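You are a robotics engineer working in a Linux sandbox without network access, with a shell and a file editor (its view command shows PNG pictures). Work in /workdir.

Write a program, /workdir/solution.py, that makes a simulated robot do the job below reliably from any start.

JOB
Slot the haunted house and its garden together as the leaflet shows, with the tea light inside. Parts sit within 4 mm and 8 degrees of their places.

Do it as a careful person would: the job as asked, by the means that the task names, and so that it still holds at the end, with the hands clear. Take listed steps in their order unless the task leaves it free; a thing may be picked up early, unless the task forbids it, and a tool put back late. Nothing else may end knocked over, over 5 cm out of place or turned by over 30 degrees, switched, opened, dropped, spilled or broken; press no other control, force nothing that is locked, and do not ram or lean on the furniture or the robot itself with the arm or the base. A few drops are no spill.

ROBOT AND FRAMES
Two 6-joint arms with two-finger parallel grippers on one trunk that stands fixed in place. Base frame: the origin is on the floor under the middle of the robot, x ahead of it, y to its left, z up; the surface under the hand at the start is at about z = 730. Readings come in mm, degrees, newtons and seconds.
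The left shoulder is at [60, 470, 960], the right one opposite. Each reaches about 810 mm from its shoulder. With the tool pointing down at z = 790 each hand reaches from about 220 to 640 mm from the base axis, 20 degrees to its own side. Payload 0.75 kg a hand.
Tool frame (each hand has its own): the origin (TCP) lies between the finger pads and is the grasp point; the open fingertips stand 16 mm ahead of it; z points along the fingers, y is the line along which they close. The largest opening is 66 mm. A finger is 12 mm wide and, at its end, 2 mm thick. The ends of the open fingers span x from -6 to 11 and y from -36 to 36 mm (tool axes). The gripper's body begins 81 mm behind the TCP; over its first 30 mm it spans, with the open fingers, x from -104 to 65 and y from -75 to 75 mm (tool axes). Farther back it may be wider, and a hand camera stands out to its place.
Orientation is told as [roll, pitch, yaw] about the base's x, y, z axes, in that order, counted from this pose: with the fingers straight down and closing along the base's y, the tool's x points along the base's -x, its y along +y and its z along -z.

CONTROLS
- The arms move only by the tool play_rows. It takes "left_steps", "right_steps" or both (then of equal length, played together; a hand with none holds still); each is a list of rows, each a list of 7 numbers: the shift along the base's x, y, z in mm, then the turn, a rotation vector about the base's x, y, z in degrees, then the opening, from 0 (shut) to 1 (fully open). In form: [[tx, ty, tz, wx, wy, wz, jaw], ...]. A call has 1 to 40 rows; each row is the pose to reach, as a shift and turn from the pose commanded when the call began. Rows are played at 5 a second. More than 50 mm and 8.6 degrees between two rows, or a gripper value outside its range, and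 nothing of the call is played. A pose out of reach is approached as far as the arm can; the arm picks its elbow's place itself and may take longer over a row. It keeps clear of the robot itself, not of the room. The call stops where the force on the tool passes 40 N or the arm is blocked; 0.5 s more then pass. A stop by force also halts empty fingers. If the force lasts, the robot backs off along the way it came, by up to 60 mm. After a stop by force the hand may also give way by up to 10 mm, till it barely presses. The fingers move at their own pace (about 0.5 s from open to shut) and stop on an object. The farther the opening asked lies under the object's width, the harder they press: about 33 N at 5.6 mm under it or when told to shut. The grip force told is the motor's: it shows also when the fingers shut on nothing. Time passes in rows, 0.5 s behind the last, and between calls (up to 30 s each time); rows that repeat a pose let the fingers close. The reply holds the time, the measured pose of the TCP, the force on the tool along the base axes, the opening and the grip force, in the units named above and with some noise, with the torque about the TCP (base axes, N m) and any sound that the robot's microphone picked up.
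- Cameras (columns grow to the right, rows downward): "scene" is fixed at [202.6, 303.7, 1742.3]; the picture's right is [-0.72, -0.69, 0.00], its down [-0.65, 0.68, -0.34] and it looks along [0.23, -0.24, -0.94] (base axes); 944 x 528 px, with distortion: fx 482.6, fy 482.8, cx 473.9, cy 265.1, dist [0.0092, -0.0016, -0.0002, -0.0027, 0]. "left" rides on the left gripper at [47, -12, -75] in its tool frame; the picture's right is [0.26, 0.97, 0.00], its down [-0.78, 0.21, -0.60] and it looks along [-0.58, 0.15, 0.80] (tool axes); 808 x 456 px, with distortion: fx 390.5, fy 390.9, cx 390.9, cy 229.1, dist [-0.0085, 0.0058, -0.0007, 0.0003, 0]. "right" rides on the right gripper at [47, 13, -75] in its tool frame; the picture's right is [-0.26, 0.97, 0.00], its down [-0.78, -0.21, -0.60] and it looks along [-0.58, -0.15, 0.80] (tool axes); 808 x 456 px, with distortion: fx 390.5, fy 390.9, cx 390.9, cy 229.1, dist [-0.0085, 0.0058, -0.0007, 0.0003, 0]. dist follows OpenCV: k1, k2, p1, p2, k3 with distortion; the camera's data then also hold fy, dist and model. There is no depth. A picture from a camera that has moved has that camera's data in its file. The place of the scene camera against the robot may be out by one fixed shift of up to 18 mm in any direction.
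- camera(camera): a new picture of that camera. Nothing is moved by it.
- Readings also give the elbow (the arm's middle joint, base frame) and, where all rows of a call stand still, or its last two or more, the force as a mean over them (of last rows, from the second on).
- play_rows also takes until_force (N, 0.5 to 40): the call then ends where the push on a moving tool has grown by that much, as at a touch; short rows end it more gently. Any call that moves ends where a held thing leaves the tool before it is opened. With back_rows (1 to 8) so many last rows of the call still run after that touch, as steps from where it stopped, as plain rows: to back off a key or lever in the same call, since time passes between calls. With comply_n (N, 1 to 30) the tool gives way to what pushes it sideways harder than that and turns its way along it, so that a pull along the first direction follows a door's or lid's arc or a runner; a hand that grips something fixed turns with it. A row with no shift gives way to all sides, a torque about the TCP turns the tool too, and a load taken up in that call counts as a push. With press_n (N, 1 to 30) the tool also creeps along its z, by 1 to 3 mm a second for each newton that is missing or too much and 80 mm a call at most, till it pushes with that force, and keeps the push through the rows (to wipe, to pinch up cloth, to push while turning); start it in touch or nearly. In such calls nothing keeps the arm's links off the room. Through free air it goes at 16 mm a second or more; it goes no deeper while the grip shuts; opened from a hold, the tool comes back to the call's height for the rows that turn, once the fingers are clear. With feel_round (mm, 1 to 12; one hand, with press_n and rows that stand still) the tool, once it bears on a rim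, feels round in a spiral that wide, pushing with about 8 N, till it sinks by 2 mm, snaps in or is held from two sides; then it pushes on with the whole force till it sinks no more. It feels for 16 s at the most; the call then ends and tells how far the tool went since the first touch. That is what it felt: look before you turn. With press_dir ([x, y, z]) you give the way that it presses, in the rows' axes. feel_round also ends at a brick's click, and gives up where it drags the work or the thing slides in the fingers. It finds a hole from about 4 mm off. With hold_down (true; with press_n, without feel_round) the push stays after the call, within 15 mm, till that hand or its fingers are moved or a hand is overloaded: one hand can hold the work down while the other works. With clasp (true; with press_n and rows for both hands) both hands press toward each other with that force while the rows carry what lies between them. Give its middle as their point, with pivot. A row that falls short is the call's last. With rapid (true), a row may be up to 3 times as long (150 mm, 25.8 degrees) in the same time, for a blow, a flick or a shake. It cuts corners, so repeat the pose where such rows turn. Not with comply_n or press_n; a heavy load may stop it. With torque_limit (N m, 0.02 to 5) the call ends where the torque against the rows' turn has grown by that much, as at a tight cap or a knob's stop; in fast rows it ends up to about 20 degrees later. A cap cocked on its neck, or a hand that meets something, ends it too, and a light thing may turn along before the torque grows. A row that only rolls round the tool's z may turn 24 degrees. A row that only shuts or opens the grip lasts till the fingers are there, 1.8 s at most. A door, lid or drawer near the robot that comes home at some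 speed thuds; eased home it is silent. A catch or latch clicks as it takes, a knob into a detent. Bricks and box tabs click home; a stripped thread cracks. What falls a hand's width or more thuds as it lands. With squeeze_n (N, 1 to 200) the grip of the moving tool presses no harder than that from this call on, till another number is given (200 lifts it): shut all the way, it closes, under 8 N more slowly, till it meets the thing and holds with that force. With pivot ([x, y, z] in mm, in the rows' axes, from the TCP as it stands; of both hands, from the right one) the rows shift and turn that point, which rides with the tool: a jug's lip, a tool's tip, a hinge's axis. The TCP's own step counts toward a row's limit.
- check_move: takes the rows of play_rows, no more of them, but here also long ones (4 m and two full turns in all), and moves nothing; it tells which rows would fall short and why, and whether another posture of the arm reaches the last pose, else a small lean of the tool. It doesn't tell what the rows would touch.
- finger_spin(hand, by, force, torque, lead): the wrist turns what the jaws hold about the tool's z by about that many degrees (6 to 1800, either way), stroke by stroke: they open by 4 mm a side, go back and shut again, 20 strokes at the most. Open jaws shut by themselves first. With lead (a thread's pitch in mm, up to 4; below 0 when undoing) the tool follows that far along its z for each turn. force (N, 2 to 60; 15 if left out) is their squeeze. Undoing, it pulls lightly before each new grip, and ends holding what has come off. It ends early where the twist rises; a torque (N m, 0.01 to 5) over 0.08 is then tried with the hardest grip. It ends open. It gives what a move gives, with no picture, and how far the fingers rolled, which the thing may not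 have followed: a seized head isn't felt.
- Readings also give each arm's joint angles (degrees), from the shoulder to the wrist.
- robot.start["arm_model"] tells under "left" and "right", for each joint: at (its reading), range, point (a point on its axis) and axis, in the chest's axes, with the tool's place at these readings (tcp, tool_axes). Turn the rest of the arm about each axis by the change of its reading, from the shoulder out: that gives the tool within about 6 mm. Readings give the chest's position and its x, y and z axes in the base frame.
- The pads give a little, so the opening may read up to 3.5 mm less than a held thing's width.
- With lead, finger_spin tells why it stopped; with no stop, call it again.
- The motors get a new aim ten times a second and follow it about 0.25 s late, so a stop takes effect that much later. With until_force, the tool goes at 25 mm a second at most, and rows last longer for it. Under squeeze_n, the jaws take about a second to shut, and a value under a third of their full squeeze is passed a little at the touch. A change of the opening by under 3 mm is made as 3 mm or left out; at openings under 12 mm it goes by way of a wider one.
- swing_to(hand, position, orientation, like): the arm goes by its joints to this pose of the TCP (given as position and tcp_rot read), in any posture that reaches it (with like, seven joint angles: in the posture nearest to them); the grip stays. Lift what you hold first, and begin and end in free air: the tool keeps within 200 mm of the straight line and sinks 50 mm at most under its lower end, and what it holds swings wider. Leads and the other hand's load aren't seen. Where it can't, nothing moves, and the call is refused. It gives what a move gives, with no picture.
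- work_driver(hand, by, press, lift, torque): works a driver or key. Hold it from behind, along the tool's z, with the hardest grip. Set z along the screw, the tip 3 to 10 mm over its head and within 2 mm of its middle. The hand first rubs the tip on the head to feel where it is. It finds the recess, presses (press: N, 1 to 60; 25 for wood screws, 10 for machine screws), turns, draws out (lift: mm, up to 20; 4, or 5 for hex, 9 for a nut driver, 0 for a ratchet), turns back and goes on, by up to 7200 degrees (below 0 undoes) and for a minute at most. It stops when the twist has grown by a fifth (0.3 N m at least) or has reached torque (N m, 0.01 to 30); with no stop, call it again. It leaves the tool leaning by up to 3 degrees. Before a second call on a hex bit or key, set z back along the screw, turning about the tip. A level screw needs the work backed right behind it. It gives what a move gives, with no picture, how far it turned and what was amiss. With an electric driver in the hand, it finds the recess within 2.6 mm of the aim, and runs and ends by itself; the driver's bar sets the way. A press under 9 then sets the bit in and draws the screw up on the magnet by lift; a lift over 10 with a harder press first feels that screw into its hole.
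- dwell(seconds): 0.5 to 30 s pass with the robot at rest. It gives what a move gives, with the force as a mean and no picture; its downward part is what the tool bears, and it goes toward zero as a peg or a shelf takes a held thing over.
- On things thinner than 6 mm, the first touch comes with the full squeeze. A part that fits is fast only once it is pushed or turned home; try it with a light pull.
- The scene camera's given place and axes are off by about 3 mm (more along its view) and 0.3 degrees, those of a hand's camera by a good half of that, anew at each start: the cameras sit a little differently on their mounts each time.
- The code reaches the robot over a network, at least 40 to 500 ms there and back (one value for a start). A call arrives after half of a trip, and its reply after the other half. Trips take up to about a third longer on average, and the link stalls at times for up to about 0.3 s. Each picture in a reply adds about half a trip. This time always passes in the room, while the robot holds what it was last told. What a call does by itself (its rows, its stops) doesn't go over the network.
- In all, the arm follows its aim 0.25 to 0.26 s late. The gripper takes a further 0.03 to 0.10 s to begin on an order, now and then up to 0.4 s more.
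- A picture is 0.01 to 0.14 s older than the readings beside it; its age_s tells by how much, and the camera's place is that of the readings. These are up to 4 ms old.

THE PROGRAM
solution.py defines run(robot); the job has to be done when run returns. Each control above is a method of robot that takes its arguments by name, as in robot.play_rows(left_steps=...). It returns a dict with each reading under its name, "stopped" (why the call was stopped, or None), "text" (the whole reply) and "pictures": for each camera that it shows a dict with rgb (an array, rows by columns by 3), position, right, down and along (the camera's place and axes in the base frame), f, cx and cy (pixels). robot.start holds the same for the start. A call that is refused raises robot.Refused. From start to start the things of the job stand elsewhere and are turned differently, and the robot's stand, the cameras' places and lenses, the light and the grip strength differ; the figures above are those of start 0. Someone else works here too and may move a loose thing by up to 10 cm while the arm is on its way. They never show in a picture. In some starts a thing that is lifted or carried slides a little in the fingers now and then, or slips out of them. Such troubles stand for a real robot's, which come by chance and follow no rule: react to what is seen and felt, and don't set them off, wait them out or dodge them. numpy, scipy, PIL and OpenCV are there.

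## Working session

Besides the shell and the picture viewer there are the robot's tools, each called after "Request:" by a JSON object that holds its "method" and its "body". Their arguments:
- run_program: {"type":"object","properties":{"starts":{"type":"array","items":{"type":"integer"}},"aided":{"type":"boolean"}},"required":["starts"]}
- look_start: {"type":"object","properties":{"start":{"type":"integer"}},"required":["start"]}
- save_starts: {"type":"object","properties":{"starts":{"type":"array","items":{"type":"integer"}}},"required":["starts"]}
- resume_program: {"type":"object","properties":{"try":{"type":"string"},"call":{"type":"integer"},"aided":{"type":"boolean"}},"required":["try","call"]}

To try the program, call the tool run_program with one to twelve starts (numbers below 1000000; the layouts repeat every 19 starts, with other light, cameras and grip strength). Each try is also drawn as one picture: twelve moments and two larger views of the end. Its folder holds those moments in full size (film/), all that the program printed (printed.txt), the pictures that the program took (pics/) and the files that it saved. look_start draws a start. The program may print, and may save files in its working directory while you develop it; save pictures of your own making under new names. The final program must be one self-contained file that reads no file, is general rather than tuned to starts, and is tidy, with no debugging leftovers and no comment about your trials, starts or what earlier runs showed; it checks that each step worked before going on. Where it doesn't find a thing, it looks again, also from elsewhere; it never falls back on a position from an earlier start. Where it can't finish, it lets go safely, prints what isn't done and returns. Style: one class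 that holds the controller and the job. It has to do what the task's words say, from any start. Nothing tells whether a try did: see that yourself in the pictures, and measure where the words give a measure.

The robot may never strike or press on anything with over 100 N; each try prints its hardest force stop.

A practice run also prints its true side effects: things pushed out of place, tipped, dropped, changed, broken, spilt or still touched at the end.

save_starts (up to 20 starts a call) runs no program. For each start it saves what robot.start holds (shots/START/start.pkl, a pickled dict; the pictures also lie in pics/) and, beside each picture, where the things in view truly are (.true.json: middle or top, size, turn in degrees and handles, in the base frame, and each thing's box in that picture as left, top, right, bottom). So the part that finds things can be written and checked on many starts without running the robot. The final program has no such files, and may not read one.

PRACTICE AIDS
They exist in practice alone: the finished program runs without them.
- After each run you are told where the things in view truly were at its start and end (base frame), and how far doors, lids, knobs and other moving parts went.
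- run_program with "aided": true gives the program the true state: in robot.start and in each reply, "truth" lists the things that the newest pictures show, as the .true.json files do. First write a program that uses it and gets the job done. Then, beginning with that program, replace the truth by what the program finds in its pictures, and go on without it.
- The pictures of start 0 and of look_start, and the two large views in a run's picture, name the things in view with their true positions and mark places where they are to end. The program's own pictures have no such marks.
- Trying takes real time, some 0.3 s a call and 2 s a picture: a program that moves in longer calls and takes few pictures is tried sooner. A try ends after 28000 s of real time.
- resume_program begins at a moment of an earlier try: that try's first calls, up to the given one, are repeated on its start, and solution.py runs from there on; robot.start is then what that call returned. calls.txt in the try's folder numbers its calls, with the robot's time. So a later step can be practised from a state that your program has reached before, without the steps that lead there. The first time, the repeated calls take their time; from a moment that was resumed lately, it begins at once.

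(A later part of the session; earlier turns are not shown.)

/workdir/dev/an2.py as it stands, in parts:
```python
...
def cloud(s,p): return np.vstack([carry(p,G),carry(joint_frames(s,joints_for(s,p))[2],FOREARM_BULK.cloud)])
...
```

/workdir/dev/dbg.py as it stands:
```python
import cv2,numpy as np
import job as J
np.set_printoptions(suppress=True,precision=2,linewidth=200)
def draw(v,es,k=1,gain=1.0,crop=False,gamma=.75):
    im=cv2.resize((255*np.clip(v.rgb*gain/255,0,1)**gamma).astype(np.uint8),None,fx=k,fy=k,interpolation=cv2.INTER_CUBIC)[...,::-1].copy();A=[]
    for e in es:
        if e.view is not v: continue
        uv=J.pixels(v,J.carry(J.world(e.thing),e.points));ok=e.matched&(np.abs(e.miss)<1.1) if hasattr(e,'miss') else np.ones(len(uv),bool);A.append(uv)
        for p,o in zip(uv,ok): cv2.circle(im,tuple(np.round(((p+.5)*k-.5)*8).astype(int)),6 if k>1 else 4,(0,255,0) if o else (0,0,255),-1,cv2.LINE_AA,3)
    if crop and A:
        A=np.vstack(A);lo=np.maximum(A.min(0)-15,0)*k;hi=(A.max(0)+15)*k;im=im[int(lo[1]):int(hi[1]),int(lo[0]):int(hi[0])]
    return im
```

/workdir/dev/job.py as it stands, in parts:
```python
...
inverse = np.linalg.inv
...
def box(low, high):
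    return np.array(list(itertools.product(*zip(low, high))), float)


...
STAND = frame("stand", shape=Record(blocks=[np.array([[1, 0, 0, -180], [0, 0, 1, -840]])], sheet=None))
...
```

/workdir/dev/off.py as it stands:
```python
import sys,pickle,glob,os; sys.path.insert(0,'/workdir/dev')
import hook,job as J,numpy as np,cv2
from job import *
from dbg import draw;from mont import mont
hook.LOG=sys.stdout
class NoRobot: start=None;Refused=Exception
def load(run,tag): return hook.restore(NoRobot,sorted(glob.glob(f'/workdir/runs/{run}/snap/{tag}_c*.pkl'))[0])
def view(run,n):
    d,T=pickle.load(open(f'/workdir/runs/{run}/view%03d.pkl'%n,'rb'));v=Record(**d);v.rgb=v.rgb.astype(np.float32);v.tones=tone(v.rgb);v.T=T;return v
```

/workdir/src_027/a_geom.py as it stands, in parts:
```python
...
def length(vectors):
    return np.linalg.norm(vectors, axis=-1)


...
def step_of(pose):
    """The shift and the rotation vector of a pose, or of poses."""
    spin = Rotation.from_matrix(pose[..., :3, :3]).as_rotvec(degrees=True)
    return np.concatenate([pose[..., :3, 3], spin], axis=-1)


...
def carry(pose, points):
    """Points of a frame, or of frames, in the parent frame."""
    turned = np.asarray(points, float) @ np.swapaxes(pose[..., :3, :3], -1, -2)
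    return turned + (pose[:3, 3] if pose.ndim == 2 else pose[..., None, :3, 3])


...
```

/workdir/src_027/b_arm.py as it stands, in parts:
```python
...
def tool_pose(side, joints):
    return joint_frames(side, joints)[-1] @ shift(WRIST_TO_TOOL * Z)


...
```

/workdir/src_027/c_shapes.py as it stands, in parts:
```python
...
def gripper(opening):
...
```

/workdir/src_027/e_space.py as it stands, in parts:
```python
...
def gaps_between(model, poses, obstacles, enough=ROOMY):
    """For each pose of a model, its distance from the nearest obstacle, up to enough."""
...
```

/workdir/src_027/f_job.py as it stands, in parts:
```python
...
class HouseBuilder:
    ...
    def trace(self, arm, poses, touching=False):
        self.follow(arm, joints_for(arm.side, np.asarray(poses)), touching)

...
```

```bash
cd /workdir; cat > /tmp/lim.py <<'E'
import glob,re,numpy as np
np.set_printoptions(suppress=True,precision=1,linewidth=200)
R=[]
for d in sorted(glob.glob('/workdir/runs/02[2-7]_*')):
    last={}
    for l in open(d+'/trace.txt',errors='ignore'):
        m=re.search(r'c(\d+) +f ([lr]) (\d+) miss \[(.*?)\] \[(.*?)\] q \[(.*?)\] F \[(.*?)\] w ([\d.]+)',l)
        if m:
            mm,dq,q=(np.array(m[k].split(),float) for k in (4,5,6));F=np.array(m[7].split(','),float)
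            R.append((d[-11:],int(m[1]),m[2],int(m[3]),mm,dq,q,F,float(m[8]),last.get('r' if m[2]=='l' else 'l')));last[m[2]]=q
print(len(R))
n=0
for r in R:
    if (np.abs(r[5][:3]).max()>0.8 or np.abs(r[5]).max()>1.5) and np.linalg.norm(r[7])<4.5:
        n+=1
        if n<70: print(*r[:4],r[4],r[5],r[6].astype(int),r[7],r[8],r[9] is not None and r[9].astype(int))
print(n)
E
python3 /tmp/lim.py | sed 's/  */ /g;s/\[ /[/g'
```

```text
11400
/022_start3 360 r 22 [0.2 0.4 -2.3] [0.1 0.7 -1. -0.3 0.6 0.3] [15 58 41 41 75 95] [1.5 0.7 -2.4] 2.3 [26 31 78 18 62 113]
023_start40 142 l 9 [-1.2 -13.2 2.4] [1.6 -0.1 -0.3 0.2 -0. -1.7] [20 37 92 -5 53 -52] [1.3 -3.4 0.2] 3.1 [26 44 70 39 56 -88]
023_start40 323 l 11 [-1.5 0.4 1.5] [0.1 -0.6 0.9 -0. -0.6 -0.1] [56 41 61 -14 70 -121] [0.4 -0.3 1.8] 65.7 [20 44 76 53 88 -52]
023_start40 333 r 22 [0.7 1.2 0.7] [0. 0.5 -1. 0. 0.6 0.2] [64 52 49 -25 75 -97] [0.9 1.5 -3. ] 19.6 [26 -11 106 0 85 26]
023_start40 391 r 33 [3.5 1.1 6. ] [-0.2 0.1 -1.3 0.3 0.4 -0.8] [59 59 45 -43 51 -111] [-0.5 -1. 3.2] 35.0 [14 50 69 72 81 38]
023_start40 414 r 5 [-1.9 -0.4 -0.9] [0. -0.4 0.8 0.2 -0.4 0.1] [60 56 52 -54 48 -101] [0.6 0.2 1.4] 35.0 [15 28 121 118 50 92]
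023_start40 457 r 38 [-1.8 -3.3 -3.7] [-0.2 -0.2 1. -0.2 -0.4 -0.2] [7 52 47 20 79 95] [1.4 0.2 0.7] 19.0 [13 42 73 70 89 -12]
023_start40 461 r 22 [2.5 -1.2 2.9] [-0.1 0.2 -1. -0.4 0.5 0.3] [9 54 45 20 77 97] [1.6 0.3 -2.6] 2.5 [13 42 73 70 89 -12]
023_start42 288 r 21 [-0.4 0.4 0.7] [0.1 -0.5 0.8 0.1 -0.7 -0.1] [43 46 44 23 78 116] [1.2 0.4 1.8] 2.6 [26 -11 106 0 85 25]
023_start43 229 l 20 [2.5 0.4 0.9] [-0.1 0.4 -0.9 -0.2 0.6 0.2] [11 32 85 21 57 115] [1.3 0.1 2.3] 65.9 [52 5 117 11 33 9]
023_start43 268 r 11 [-0.8 -2.8 -5.6] [-0.1 0.1 0.9 -0.2 0.2 -0.3] [36 24 58 33 98 -76] [0.6 1.4 -2.3] 65.9 [60 14 80 -5 53 133]
023_start43 311 l 4 [-1.8 1.8 -12.1] [0.1 0.3 1.6 -0. -0.7 0.6] [62 58 34 -34 80 -101] [0.8 -0.9 0. ] 19.4 [12 36 102 77 83 -45]
023_start43 315 l 2 [0.6 0. 5. ] [-0. 0.1 -1.1 0. 0.9 -0.4] [62 58 34 -34 79 -101] [0.2 -0.3 -0.2] 19.4 [12 36 102 77 83 -45]
023_start44 89 r 10 [2.2 0.2 2.8] [-0.2 0.3 -1.2 0.3 0.7 -0.1] [44 35 58 -13 74 -149] [2.6 1.1 -1.7] 66.1 [34 39 88 73 49 -39]
023_start44 101 l 6 [8. 6.4 -0.1] [-1. 0.2 -0.3 -0.1 0.2 -0.2] [56 54 66 -29 55 -95] [0.1 1.7 3. ] 15.1 [26 -11 106 0 85 26]
023_start44 194 r 11 [-0.6 -0.9 -0.8] [-0.1 -0.4 0.9 0.1 -0.6 -0.1] [49 49 50 -6 72 38] [1.6 1.4 1.3] 1.7 [32 26 85 41 61 -60]
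023_start44 258 l 36 [0.3 2.8 -2.3] [-0.2 -0.4 1.2 -0. -0.9 -0.1] [62 44 63 -7 65 -137] [0.4 -0.7 2.1] 19.4 [26 -11 106 0 85 26]
023_start44 263 l 4 [-3.4 1.4 -2.3] [0.2 -0.3 1. 0.2 -0.4 0. ] [62 45 62 -7 66 -137] [0.6 -0.4 0.7] 19.4 [19 49 83 65 95 -24]
023_start44 291 r 2 [1.1 1. 3.8] [0. 0.1 -0.9 -0.1 0.6 0.1] [44 43 55 -2 77 32] [0.8 0.7 0.8] 19.4 [77 33 82 -50 50 87]
023_start49 19 l 43 [0.8 3.2 -8.8] [-0.2 -0.1 1.7 -0.3 -0.7 -0.6] [30 56 34 45 83 44] [2.7 -0.7 1.6] 66.1 [26 -11 106 0 85 26]
023_start49 228 r 11 [0.8 0.7 0.6] [0. 0.4 -0.8 -0.1 0.4 -0.1] [43 59 38 -11 73 45] [-0.3 -1.2 0.8] 1.8 [65 41 90 -93 42 56]
023_start49 366 r 14 [-0.5 -0. 0.4] [0. -0.7 1.2 -0. -1. -0.1] [32 44 43 13 85 120] [3.6 1.9 -0.9] 19.6 [39 42 72 73 38 -71]
023_start49 421 r 11 [-2.5 0.3 -5.6] [0.1 -0.3 1.6 -0. -0.9 0.1] [5 64 32 20 82 92] [3.9 0.4 0.7] 18.9 [28 31 82 53 39 -143]
023_start49 579 l 8 [1.4 -2.3 -3.6] [0.2 1.3 -0.4 0.4 0.2 -1.4] [18 -13 139 75 50 26] [3.2 -1.6 -0.8] 66.1 [-20 -36 140 3 77 -70]
023_start49 615 l 23 [1.2 -0.5 -1.1] [0.2 0.3 0.2 2. 0. -1.9] [14 24 121 106 39 122] [0.5 0.3 1.4] 66.1 [39 10 93 -38 89 -93]
023_start49 643 l 16 [0.7 -0.7 -4.5] [0.9 0.2 0.7 -0.2 -1.2 0.6] [-15 -48 144 35 85 44] [2.2 -1.6 0.8] 66.1 [-37 19 97 25 50 -75]
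023_start49 693 l 11 [3.8 0.5 2.7] [-0.3 0.2 -0.9 -0.1 0.7 -0.1] [49 35 94 -40 73 99] [-2.7 2.7 1.8] 66.1 [14 11 116 -35 72 37]
023_start53 226 l 4 [-1.1 0.4 -0.2] [-0. -0.5 1. 0.2 -0.6 0.2] [46 48 42 -6 85 -134] [-0.9 1.5 0.2] 19.2 [37 32 108 132 50 17]
023_start56 13 l 58 [0.6 -1. 1.1] [-0. 0.4 -0.9 0.1 0.2 0.1] [60 58 29 -16 55 170] [-1.4 2. 1.4] 65.9 False
023_start56 407 r 22 [1.7 0.3 1.9] [-0. 0.4 -1. 0.1 0.7 0.1] [-6 48 55 15 80 -98] [2.5 -1.2 -2.1] 2.2 [68 57 52 -37 36 89]
024_start57 296 r 15 [-0.7 0.3 -1.6] [-0. -0.5 1.3 0.2 -0.8 0.6] [70 56 28 -42 81 -107] [-1.3 -0.5 0.2] 2.4 [21 42 75 72 96 38]
024_start57 514 l 23 [-0.9 -0.8 -3.1] [-0. -0.1 0.8 0.5 -0.8 -0.4] [31 38 62 23 68 -66] [1. -1. 1.3] 2.4 [48 44 82 131 96 64]
024_start59 165 l 39 [-0.4 0.4 -1. ] [-0.1 -0.3 0.9 0.2 -0.6 -0.3] [11 59 41 46 76 90] [0.4 -0.3 1. ] 19.2 [58 31 86 -33 50 50]
024_start59 215 r 10 [0.3 -0.6 -2.2] [-0. -0.5 1.4 -0.1 -0.8 0.1] [48 64 16 -12 84 38] [-2.6 -2.8 0. ] 1.9 [67 31 107 -99 51 32]
024_start59 255 r 4 [-1.6 -2.5 -12.2] [0. 0.4 1.4 -0.3 -0.7 0.4] [48 60 32 -11 72 40] [2.8 2.4 0.2] 1.9 [25 45 86 84 61 -83]
024_start59 311 r 4 [1.3 1.3 4.3] [-0. 0.2 -1.3 0.1 0.9 0.1] [41 51 48 -5 72 33] [-0.8 -0.4 -1.7] 28.9 [27 12 111 0 61 -26]
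024_start60 172 l 16 [0.8 -1.2 -2.5] [0.1 0.7 -0.9 -0.1 0.4 0. ] [12 53 42 15 82 99] [-1.7 1.5 0.9] 19.2 [60 46 51 -13 60 55]
024_start60 244 l 11 [0.6 -0.6 4.9] [-0.1 -0.9 0.9 0.3 -0.7 -0.4] [48 61 40 -17 67 57] [-1. 0.4 3.7] 1.9 [24 39 93 103 47 120]
024_start60 485 r 2 [1.3 1.3 -0.1] [0. 0.4 -0.8 0.1 0.4 -0.2] [52 51 64 -31 48 -114] [1.1 1.4 0.2] 2.6 [43 11 101 10 31 -35]
024_start62 286 r 11 [-1. -0.4 -0.4] [0. -0.4 0.9 -0. -0.8 0.1] [47 46 68 -10 54 40] [0.7 0.6 1.1] 1.9 [34 21 116 128 43 42]
024_start62 665 r 2 [0.5 0.4 2.7] [-0. 0.2 -0.9 -0. 0.8 0.2] [40 43 55 24 72 111] [-2. -1.3 -1.1] 2.5 [76 41 74 -62 70 52]
024_start64 403 r 11 [-0.3 -2.1 -3.6] [-0.1 -0.3 1.2 0.1 -0.6 0.2] [72 61 43 -40 68 84] [0.4 2.3 1.3] 2.4 [15 48 66 72 96 110]
024_start65 150 l 34 [-0.7 0.7 -1. ] [-0.2 -0.3 0.9 0.3 -0.5 -0.2] [10 50 45 20 82 -82] [2.2 -0.6 1.4] 19.2 [20 39 87 73 75 29]
024_start65 238 r 12 [0.2 -1.5 -4.6] [-0.1 1.2 -1.7 -0. 1.2 0.1] [42 62 22 21 82 -51] [-3.4 -2.5 0.1] 1.9 [26 -11 106 0 85 26]
024_start65 244 r 11 [-1.1 -0.5 -2.1] [0.1 -0.3 0.9 -0. -0.5 -0.2] [43 56 37 19 70 -54] [-2.7 -3.2 1.5] 1.9 [65 22 78 -16 56 87]
024_start65 253 r 11 [-0.2 -0.5 0.7] [-0.1 -0.6 1. 0.3 -0.6 -0.7] [43 56 38 20 70 -54] [2.1 2.1 1.7] 1.9 [65 22 78 -16 56 87]
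024_start65 255 r 11 [-0. 0.2 2.1] [-0. -0.6 0.9 0.3 -0.7 -0.2] [43 57 41 20 66 -55] [2. 1.3 1. ] 1.9 [65 22 78 -16 56 87]
024_start65 263 r 11 [0.9 -0. 3.3] [-0.1 -0.8 1.2 0.2 -1.1 -0.5] [43 56 40 20 68 -54] [1.2 1.4 1.5] 1.9 [65 22 78 -16 56 87]
024_start65 271 r 2 [1.2 0.8 -0. ] [-0.1 0.5 -0.9 0. 0.4 0.1] [43 59 43 21 62 -56] [2.4 2.2 0.4] 1.9 [65 22 78 -16 56 87]
024_start65 288 r 13 [-0.2 -0.7 1.6] [-0.1 -0.8 1.4 0.3 -0.9 -0.3] [41 51 42 22 71 113] [1.9 1.3 2.6] 66.0 [25 -11 106 0 85 25]
024_start66 103 r 11 [5.3 -8.3 0.3] [-0.9 -0.2 0.2 0.2 0.1 0.6] [47 53 68 -34 44 -106] [1.9 -0.8 -3.7] 31.1 [26 -11 106 0 85 26]
024_start66 200 r 4 [-0.7 -1.2 -3.3] [-0.1 -0.1 0.8 0.2 -0.5 -0.2] [43 51 46 10 72 -44] [0.5 2.1 1.2] 1.9 [66 25 87 -30 39 86]
024_start66 765 r 2 [0.3 0.7 1.4] [0. 0.3 -0.9 0. 0.7 -0.1] [52 44 50 -8 80 -123] [-2.5 -1.4 -0.2] 2.2 [43 22 123 141 41 -137]
024_start67 227 l 24 [-1.7 1.4 -3.2] [-0.1 -0.2 1. 0.1 -0.5 -0. ] [39 47 54 -9 62 28] [-0.9 0.8 0.8] 1.9 [26 -11 106 0 85 26]
024_start67 259 l 11 [-1. -1.7 5.8] [0.2 -0.8 0.7 -0.1 -0.3 -0.1] [47 64 24 -11 75 34] [2.7 -2.8 -1.1] 1.9 [32 34 65 29 72 -35]
024_start67 267 l 11 [1.5 -0.9 6. ] [-0. 0.2 -1.5 -0. 1. -0.1] [46 65 28 -11 70 35] [-2.7 2.3 2.4] 1.9 [32 34 65 29 72 -35]
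024_start67 275 l 11 [0.7 -0.8 4.1] [-0. 0.1 -1. 0.2 0.8 -0.4] [46 66 31 -11 67 35] [-0.2 -1.3 3.7] 1.9 [32 34 65 29 72 -35]
024_start67 278 l 11 [1. -1. 2.1] [-0. 0.9 -2.2 0.2 1.4 -0.4] [46 66 30 -11 67 35] [-2.1 1.3 0.2] 1.9 [32 34 65 29 72 -35]
024_start67 413 l 21 [1.8 -1.8 1.5] [0.1 0.4 -1. -0.2 0.5 0.2] [34 40 63 -8 58 22] [0.3 0.3 1.6] 42.2 [25 -11 106 0 85 26]
024_start67 716 l 24 [-0.6 1.1 0.5] [-0.1 -0.6 1.1 0.2 -0.6 0.1] [43 47 40 -3 67 150] [0.2 -0.1 1.1] 66.0 [26 -11 106 0 85 26]
024_start67 726 l 8 [0.5 -1.2 4.1] [0.1 0.1 -1. -0.1 0.5 0.1] [45 40 42 -2 97 4] [-0.3 -0.7 -2.1] 66.0 [26 -11 106 0 85 26]
024_start67 922 l 14 [0.4 -0.6 1. ] [-0. 0.6 -1.2 0.1 1. -0.3] [51 45 45 -14 82 28] [-0.5 0.7 -0.4] 66.0 [-12 16 81 5 87 32]
024_start68 11 l 19 [-0.2 -1.6 0.4] [0. 0.4 -0.8 0.2 0. -0.4] [63 63 20 -42 72 -93] [-1.1 -0.8 0.5] 66.1 False
024_start68 15 l 45 [-0.8 0.4 1.9] [0.2 -0.3 0.3 -1.4 -0.2 1.5] [56 27 86 -15 18 145] [-1.6 3.5 0.5] 66.1 False
024_start68 210 r 4 [-2.1 0.4 -2.6] [0.1 -0.2 0.9 0.2 -0.5 -0.3] [43 54 39 -11 76 45] [2.5 2.7 1.2] 2.0 [26 49 75 96 50 120]
024_start68 321 r 22 [1. 0.3 -0.5] [0. 0.6 -1. -0.1 0.9 0. ] [-1 47 65 11 69 84] [1.4 0.5 -3.4] 2.5 [29 45 73 70 61 -62]
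024_start68 412 r 22 [0.6 0.5 0.2] [0. 0.5 -0.9 -0. 0.7 0. ] [6 53 48 15 78 92] [1.3 0.5 -2.7] 2.5 [14 57 51 84 75 126]
024_start68 635 r 22 [0.3 0.5 1.5] [0. 0.4 -1. 0. 0.8 0.1] [31 44 43 13 85 121] [1.2 0.2 1.2] 19.0 [26 -11 106 0 85 25]
024_start69 26 r 19 [0.3 3. 0.1] [0.1 1.1 -2.1 -0.1 0.9 -0.2] [67 51 35 -11 77 111] [0.6 0.6 1.6] 66.0 [25 -11 106 0 85 25]
269
```

```bash
cd /workdir; cat > /tmp/x.py <<'E'
import sys;sys.path.insert(0,'/workdir/dev')
from off import *
import re
for q in ([60,38,84,0,57,-16],[59,38,87,2,51,-17],[59,38,89,2,47,-17]):
    h=tool_pose('left',np.array(q,float));c=carry(h,gripper(2).cloud)
    print(h[:3,3].round(),c[c[:,0].argmin()].round(),gaps_between(gripper(2),h[None],[STAND],200))
    br=carry(h,box((-126,-23,-150),(-80,23,-100)));print(br.round().tolist())
# all postures with small distance to the stand
R=[]
for d in sorted(glob.glob('/workdir/runs/02[2-7]_*')):
    for l in open(d+'/trace.txt',errors='ignore'):
        m=re.search(r'c(\d+) +f ([lr]) (\d+) miss \[(.*?)\] \[(.*?)\] q \[(.*?)\] F \[(.*?)\] w ([\d.]+)',l)
        if m:
            mm,dq,q=(np.array(m[k].split(),float) for k in (4,5,6));F=np.array(m[7].split(','),float)
            side='left' if m[2]=='l' else 'right';h=tool_pose(side,q);c=carry(h,gripper(2).cloud[::5]);c=c[np.abs(c[:,1])<200]
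            if len(c) and c[:,0].min()<215:
                k=np.argmin(np.hypot(np.maximum(c[:,0]-150,0),np.maximum(c[:,2]-840,0)));p=c[k]
                e=length(step_of(inverse(tool_pose(side,q-dq))@h)[3:])
                R.append((round(np.hypot(max(p[0]-150,0),max(p[2]-840,0))),p.round().tolist(),d[-7:],m[1],mm.tolist(),round(e,1),F.tolist()))
R.sort()
for r in R[:45]: print(*r)
E
python3 /tmp/x.py
```

```text
[305.  46. 801.] [225.  50. 902.] [44.01]
[[312.0, -79.0, 953.0], [312.0, -80.0, 903.0], [356.0, -68.0, 953.0], [357.0, -69.0, 903.0], [300.0, -35.0, 952.0], [301.0, -36.0, 902.0], [345.0, -24.0, 952.0], [346.0, -24.0, 902.0]]
[308.  46. 788.] [228.  54. 889.] [47.12]
[[317.0, -70.0, 948.0], [318.0, -74.0, 898.0], [362.0, -58.0, 947.0], [362.0, -62.0, 897.0], [305.0, -26.0, 944.0], [306.0, -30.0, 894.0], [350.0, -14.0, 944.0], [350.0, -18.0, 894.0]]
[309.  46. 781.] [227.  56. 879.] [45.78]
[[315.0, -66.0, 943.0], [317.0, -71.0, 893.0], [359.0, -54.0, 943.0], [361.0, -59.0, 894.0], [303.0, -22.0, 938.0], [305.0, -27.0, 889.0], [347.0, -10.0, 938.0], [349.0, -15.0, 889.0]]
12 [152.0, -28.0, 852.0] start65 432 [-0.2, -0.4, 1.8] 0.3 [0.7, 0.5, 4.3]
12 [154.0, -29.0, 851.0] start65 435 [0.3, 2.0, 0.4] 0.1 [1.7, 4.9, 1.6]
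21 [151.0, -31.0, 861.0] start65 404 [-1.5, -1.8, 3.3] 0.5 [-3.1, -3.9, 9.8]
22 [158.0, -31.0, 861.0] start65 431 [0.3, -0.6, 0.6] 0.3 [-0.5, 0.9, 1.6]
24 [151.0, -31.0, 864.0] start65 409 [-0.1, -0.6, 3.4] 0.5 [-1.9, -2.0, 8.4]
24 [153.0, -53.0, 863.0] start65 389 [-1.1, 0.2, 3.4] 0.5 [-1.9, -1.0, 5.9]
24 [153.0, -53.0, 863.0] start65 414 [0.2, -0.2, 3.3] 0.3 [-1.9, -2.0, 8.1]
26 [157.0, -34.0, 865.0] start65 399 [0.3, -1.3, 3.2] 0.4 [-2.3, -2.5, 8.3]
26 [157.0, -32.0, 865.0] start65 394 [0.7, -0.2, 3.3] 0.4 [-0.8, -0.3, 8.2]
30 [176.0, 75.0, 853.0] start65 501 [0.7, 1.6, 0.1] 0.2 [3.5, 9.5, 0.0]
33 [181.0, 83.0, 849.0] start65 498 [0.2, 1.8, 2.6] 0.4 [-3.0, -4.8, 5.0]
35 [117.0, -14.0, 875.0] start85 259 [1.5, 0.1, -1.4] 0.6 [0.1, -0.7, 0.9]
35 [158.0, -51.0, 874.0] start66 385 [-1.1, 1.6, 0.9] 0.5 [-2.0, -4.0, 0.9]
35 [159.0, -49.0, 873.0] start66 386 [-0.8, 2.5, 3.6] 0.6 [-1.6, -0.7, 9.0]
35 [159.0, -49.0, 873.0] start66 389 [-0.9, 0.9, -0.2] 0.2 [-0.5, 0.6, -0.1]
36 [123.0, -39.0, 876.0] start64 809 [-0.4, 0.1, 1.3] 0.5 [0.2, -1.4, 1.4]
36 [158.0, -112.0, 875.0] start39 487 [-1.1, -0.3, -0.0] 0.2 [-0.1, 6.2, 1.1]
37 [99.0, -179.0, 877.0] start39 456 [-0.1, -0.7, -0.1] 0.4 [-0.9, 4.0, 0.6]
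37 [152.0, -30.0, 876.0] start65 427 [-1.3, -0.5, -0.3] 0.3 [-1.7, -4.7, 1.1]
37 [182.0, 83.0, 859.0] start65 495 [-1.0, 0.6, 3.4] 0.3 [-1.7, -2.4, 5.8]
38 [129.0, -174.0, 878.0] start42 427 [1.4, -0.2, 1.1] 0.3 [0.2, 6.3, 0.0]
38 [157.0, -30.0, 877.0] start65 385 [0.2, 0.2, -0.1] 0.4 [-0.3, 1.2, 2.2]
38 [164.0, -53.0, 875.0] start85 439 [1.6, -0.9, 0.9] 0.2 [1.4, 0.7, 0.7]
38 [164.0, -52.0, 875.0] start85 436 [1.6, 0.4, 3.1] 0.4 [0.1, -0.6, 9.0]
39 [160.0, -98.0, 878.0] start66 693 [-0.7, -0.3, -0.2] 0.4 [-1.0, 5.6, 0.5]
40 [74.0, -92.0, 880.0] start62 602 [-1.2, -1.0, -0.5] 0.3 [0.2, -2.6, 1.7]
41 [129.0, 60.0, 881.0] start53 388 [0.1, -0.7, -0.9] 0.6 [-1.1, 2.6, 1.6]
42 [123.0, 70.0, 882.0] start65 230 [1.4, -0.5, -2.5] 1.3 [-0.3, -0.6, 2.1]
43 [157.0, -50.0, 883.0] start66 382 [-0.2, 1.2, 6.1] 0.5 [-3.8, -7.3, 10.1]
44 [158.0, -189.0, 883.0] start39 525 [0.3, 0.8, -1.1] 0.4 [0.4, 4.2, 3.9]
44 [173.0, -111.0, 878.0] start57 462 [1.1, 0.6, 0.5] 0.3 [0.7, 2.8, -3.3]
45 [109.0, 93.0, 885.0] start73 693 [-0.0, -0.2, 0.5] 0.3 [-0.4, -3.6, 1.0]
46 [121.0, 56.0, 886.0] start91 586 [-1.0, -0.4, -1.2] 0.3 [-0.3, -5.8, 1.5]
46 [164.0, -81.0, 884.0] start69 573 [2.0, 0.5, 3.2] 0.6 [-0.3, 7.4, 0.3]
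46 [173.0, -117.0, 879.0] start60 640 [-0.0, 1.8, -0.4] 0.1 [0.5, 0.1, 0.8]
47 [69.0, -46.0, 887.0] start66 697 [-0.7, 0.7, -2.1] 0.3 [-0.2, -0.6, 1.7]
47 [157.0, 3.0, 887.0] start64 814 [2.0, 0.6, -2.9] 1.3 [0.5, -5.3, -1.8]
47 [163.0, -97.0, 885.0] start39 483 [-0.1, 1.2, -2.0] 0.1 [-1.1, 7.8, 1.1]
47 [164.0, 0.0, 885.0] start57 477 [0.0, -0.5, -0.1] 0.3 [-0.9, -3.8, 0.9]
47 [178.0, -6.0, 878.0] start65 81 [0.2, 1.9, -1.2] 0.4 [-0.4, 4.5, 0.2]
48 [154.0, 40.0, 888.0] start42 535 [-1.3, -1.3, 0.4] 0.4 [-0.5, 1.2, 2.6]
48 [166.0, -45.0, 886.0] start69 447 [-0.6, -0.6, 0.2] 0.4 [-1.1, 6.1, -0.1]
48 [167.0, -43.0, 885.0] start57 408 [1.3, -0.4, -1.0] 0.3 [-1.0, -3.3, 2.2]
48 [175.0, 8.0, 880.0] start57 458 [-0.8, 0.3, -0.9] 0.4 [0.7, 3.5, -1.9]
49 [161.0, 13.0, 888.0] start77 419 [1.0, 0.3, 1.2] 0.2 [-1.0, -0.8, 0.7]
```

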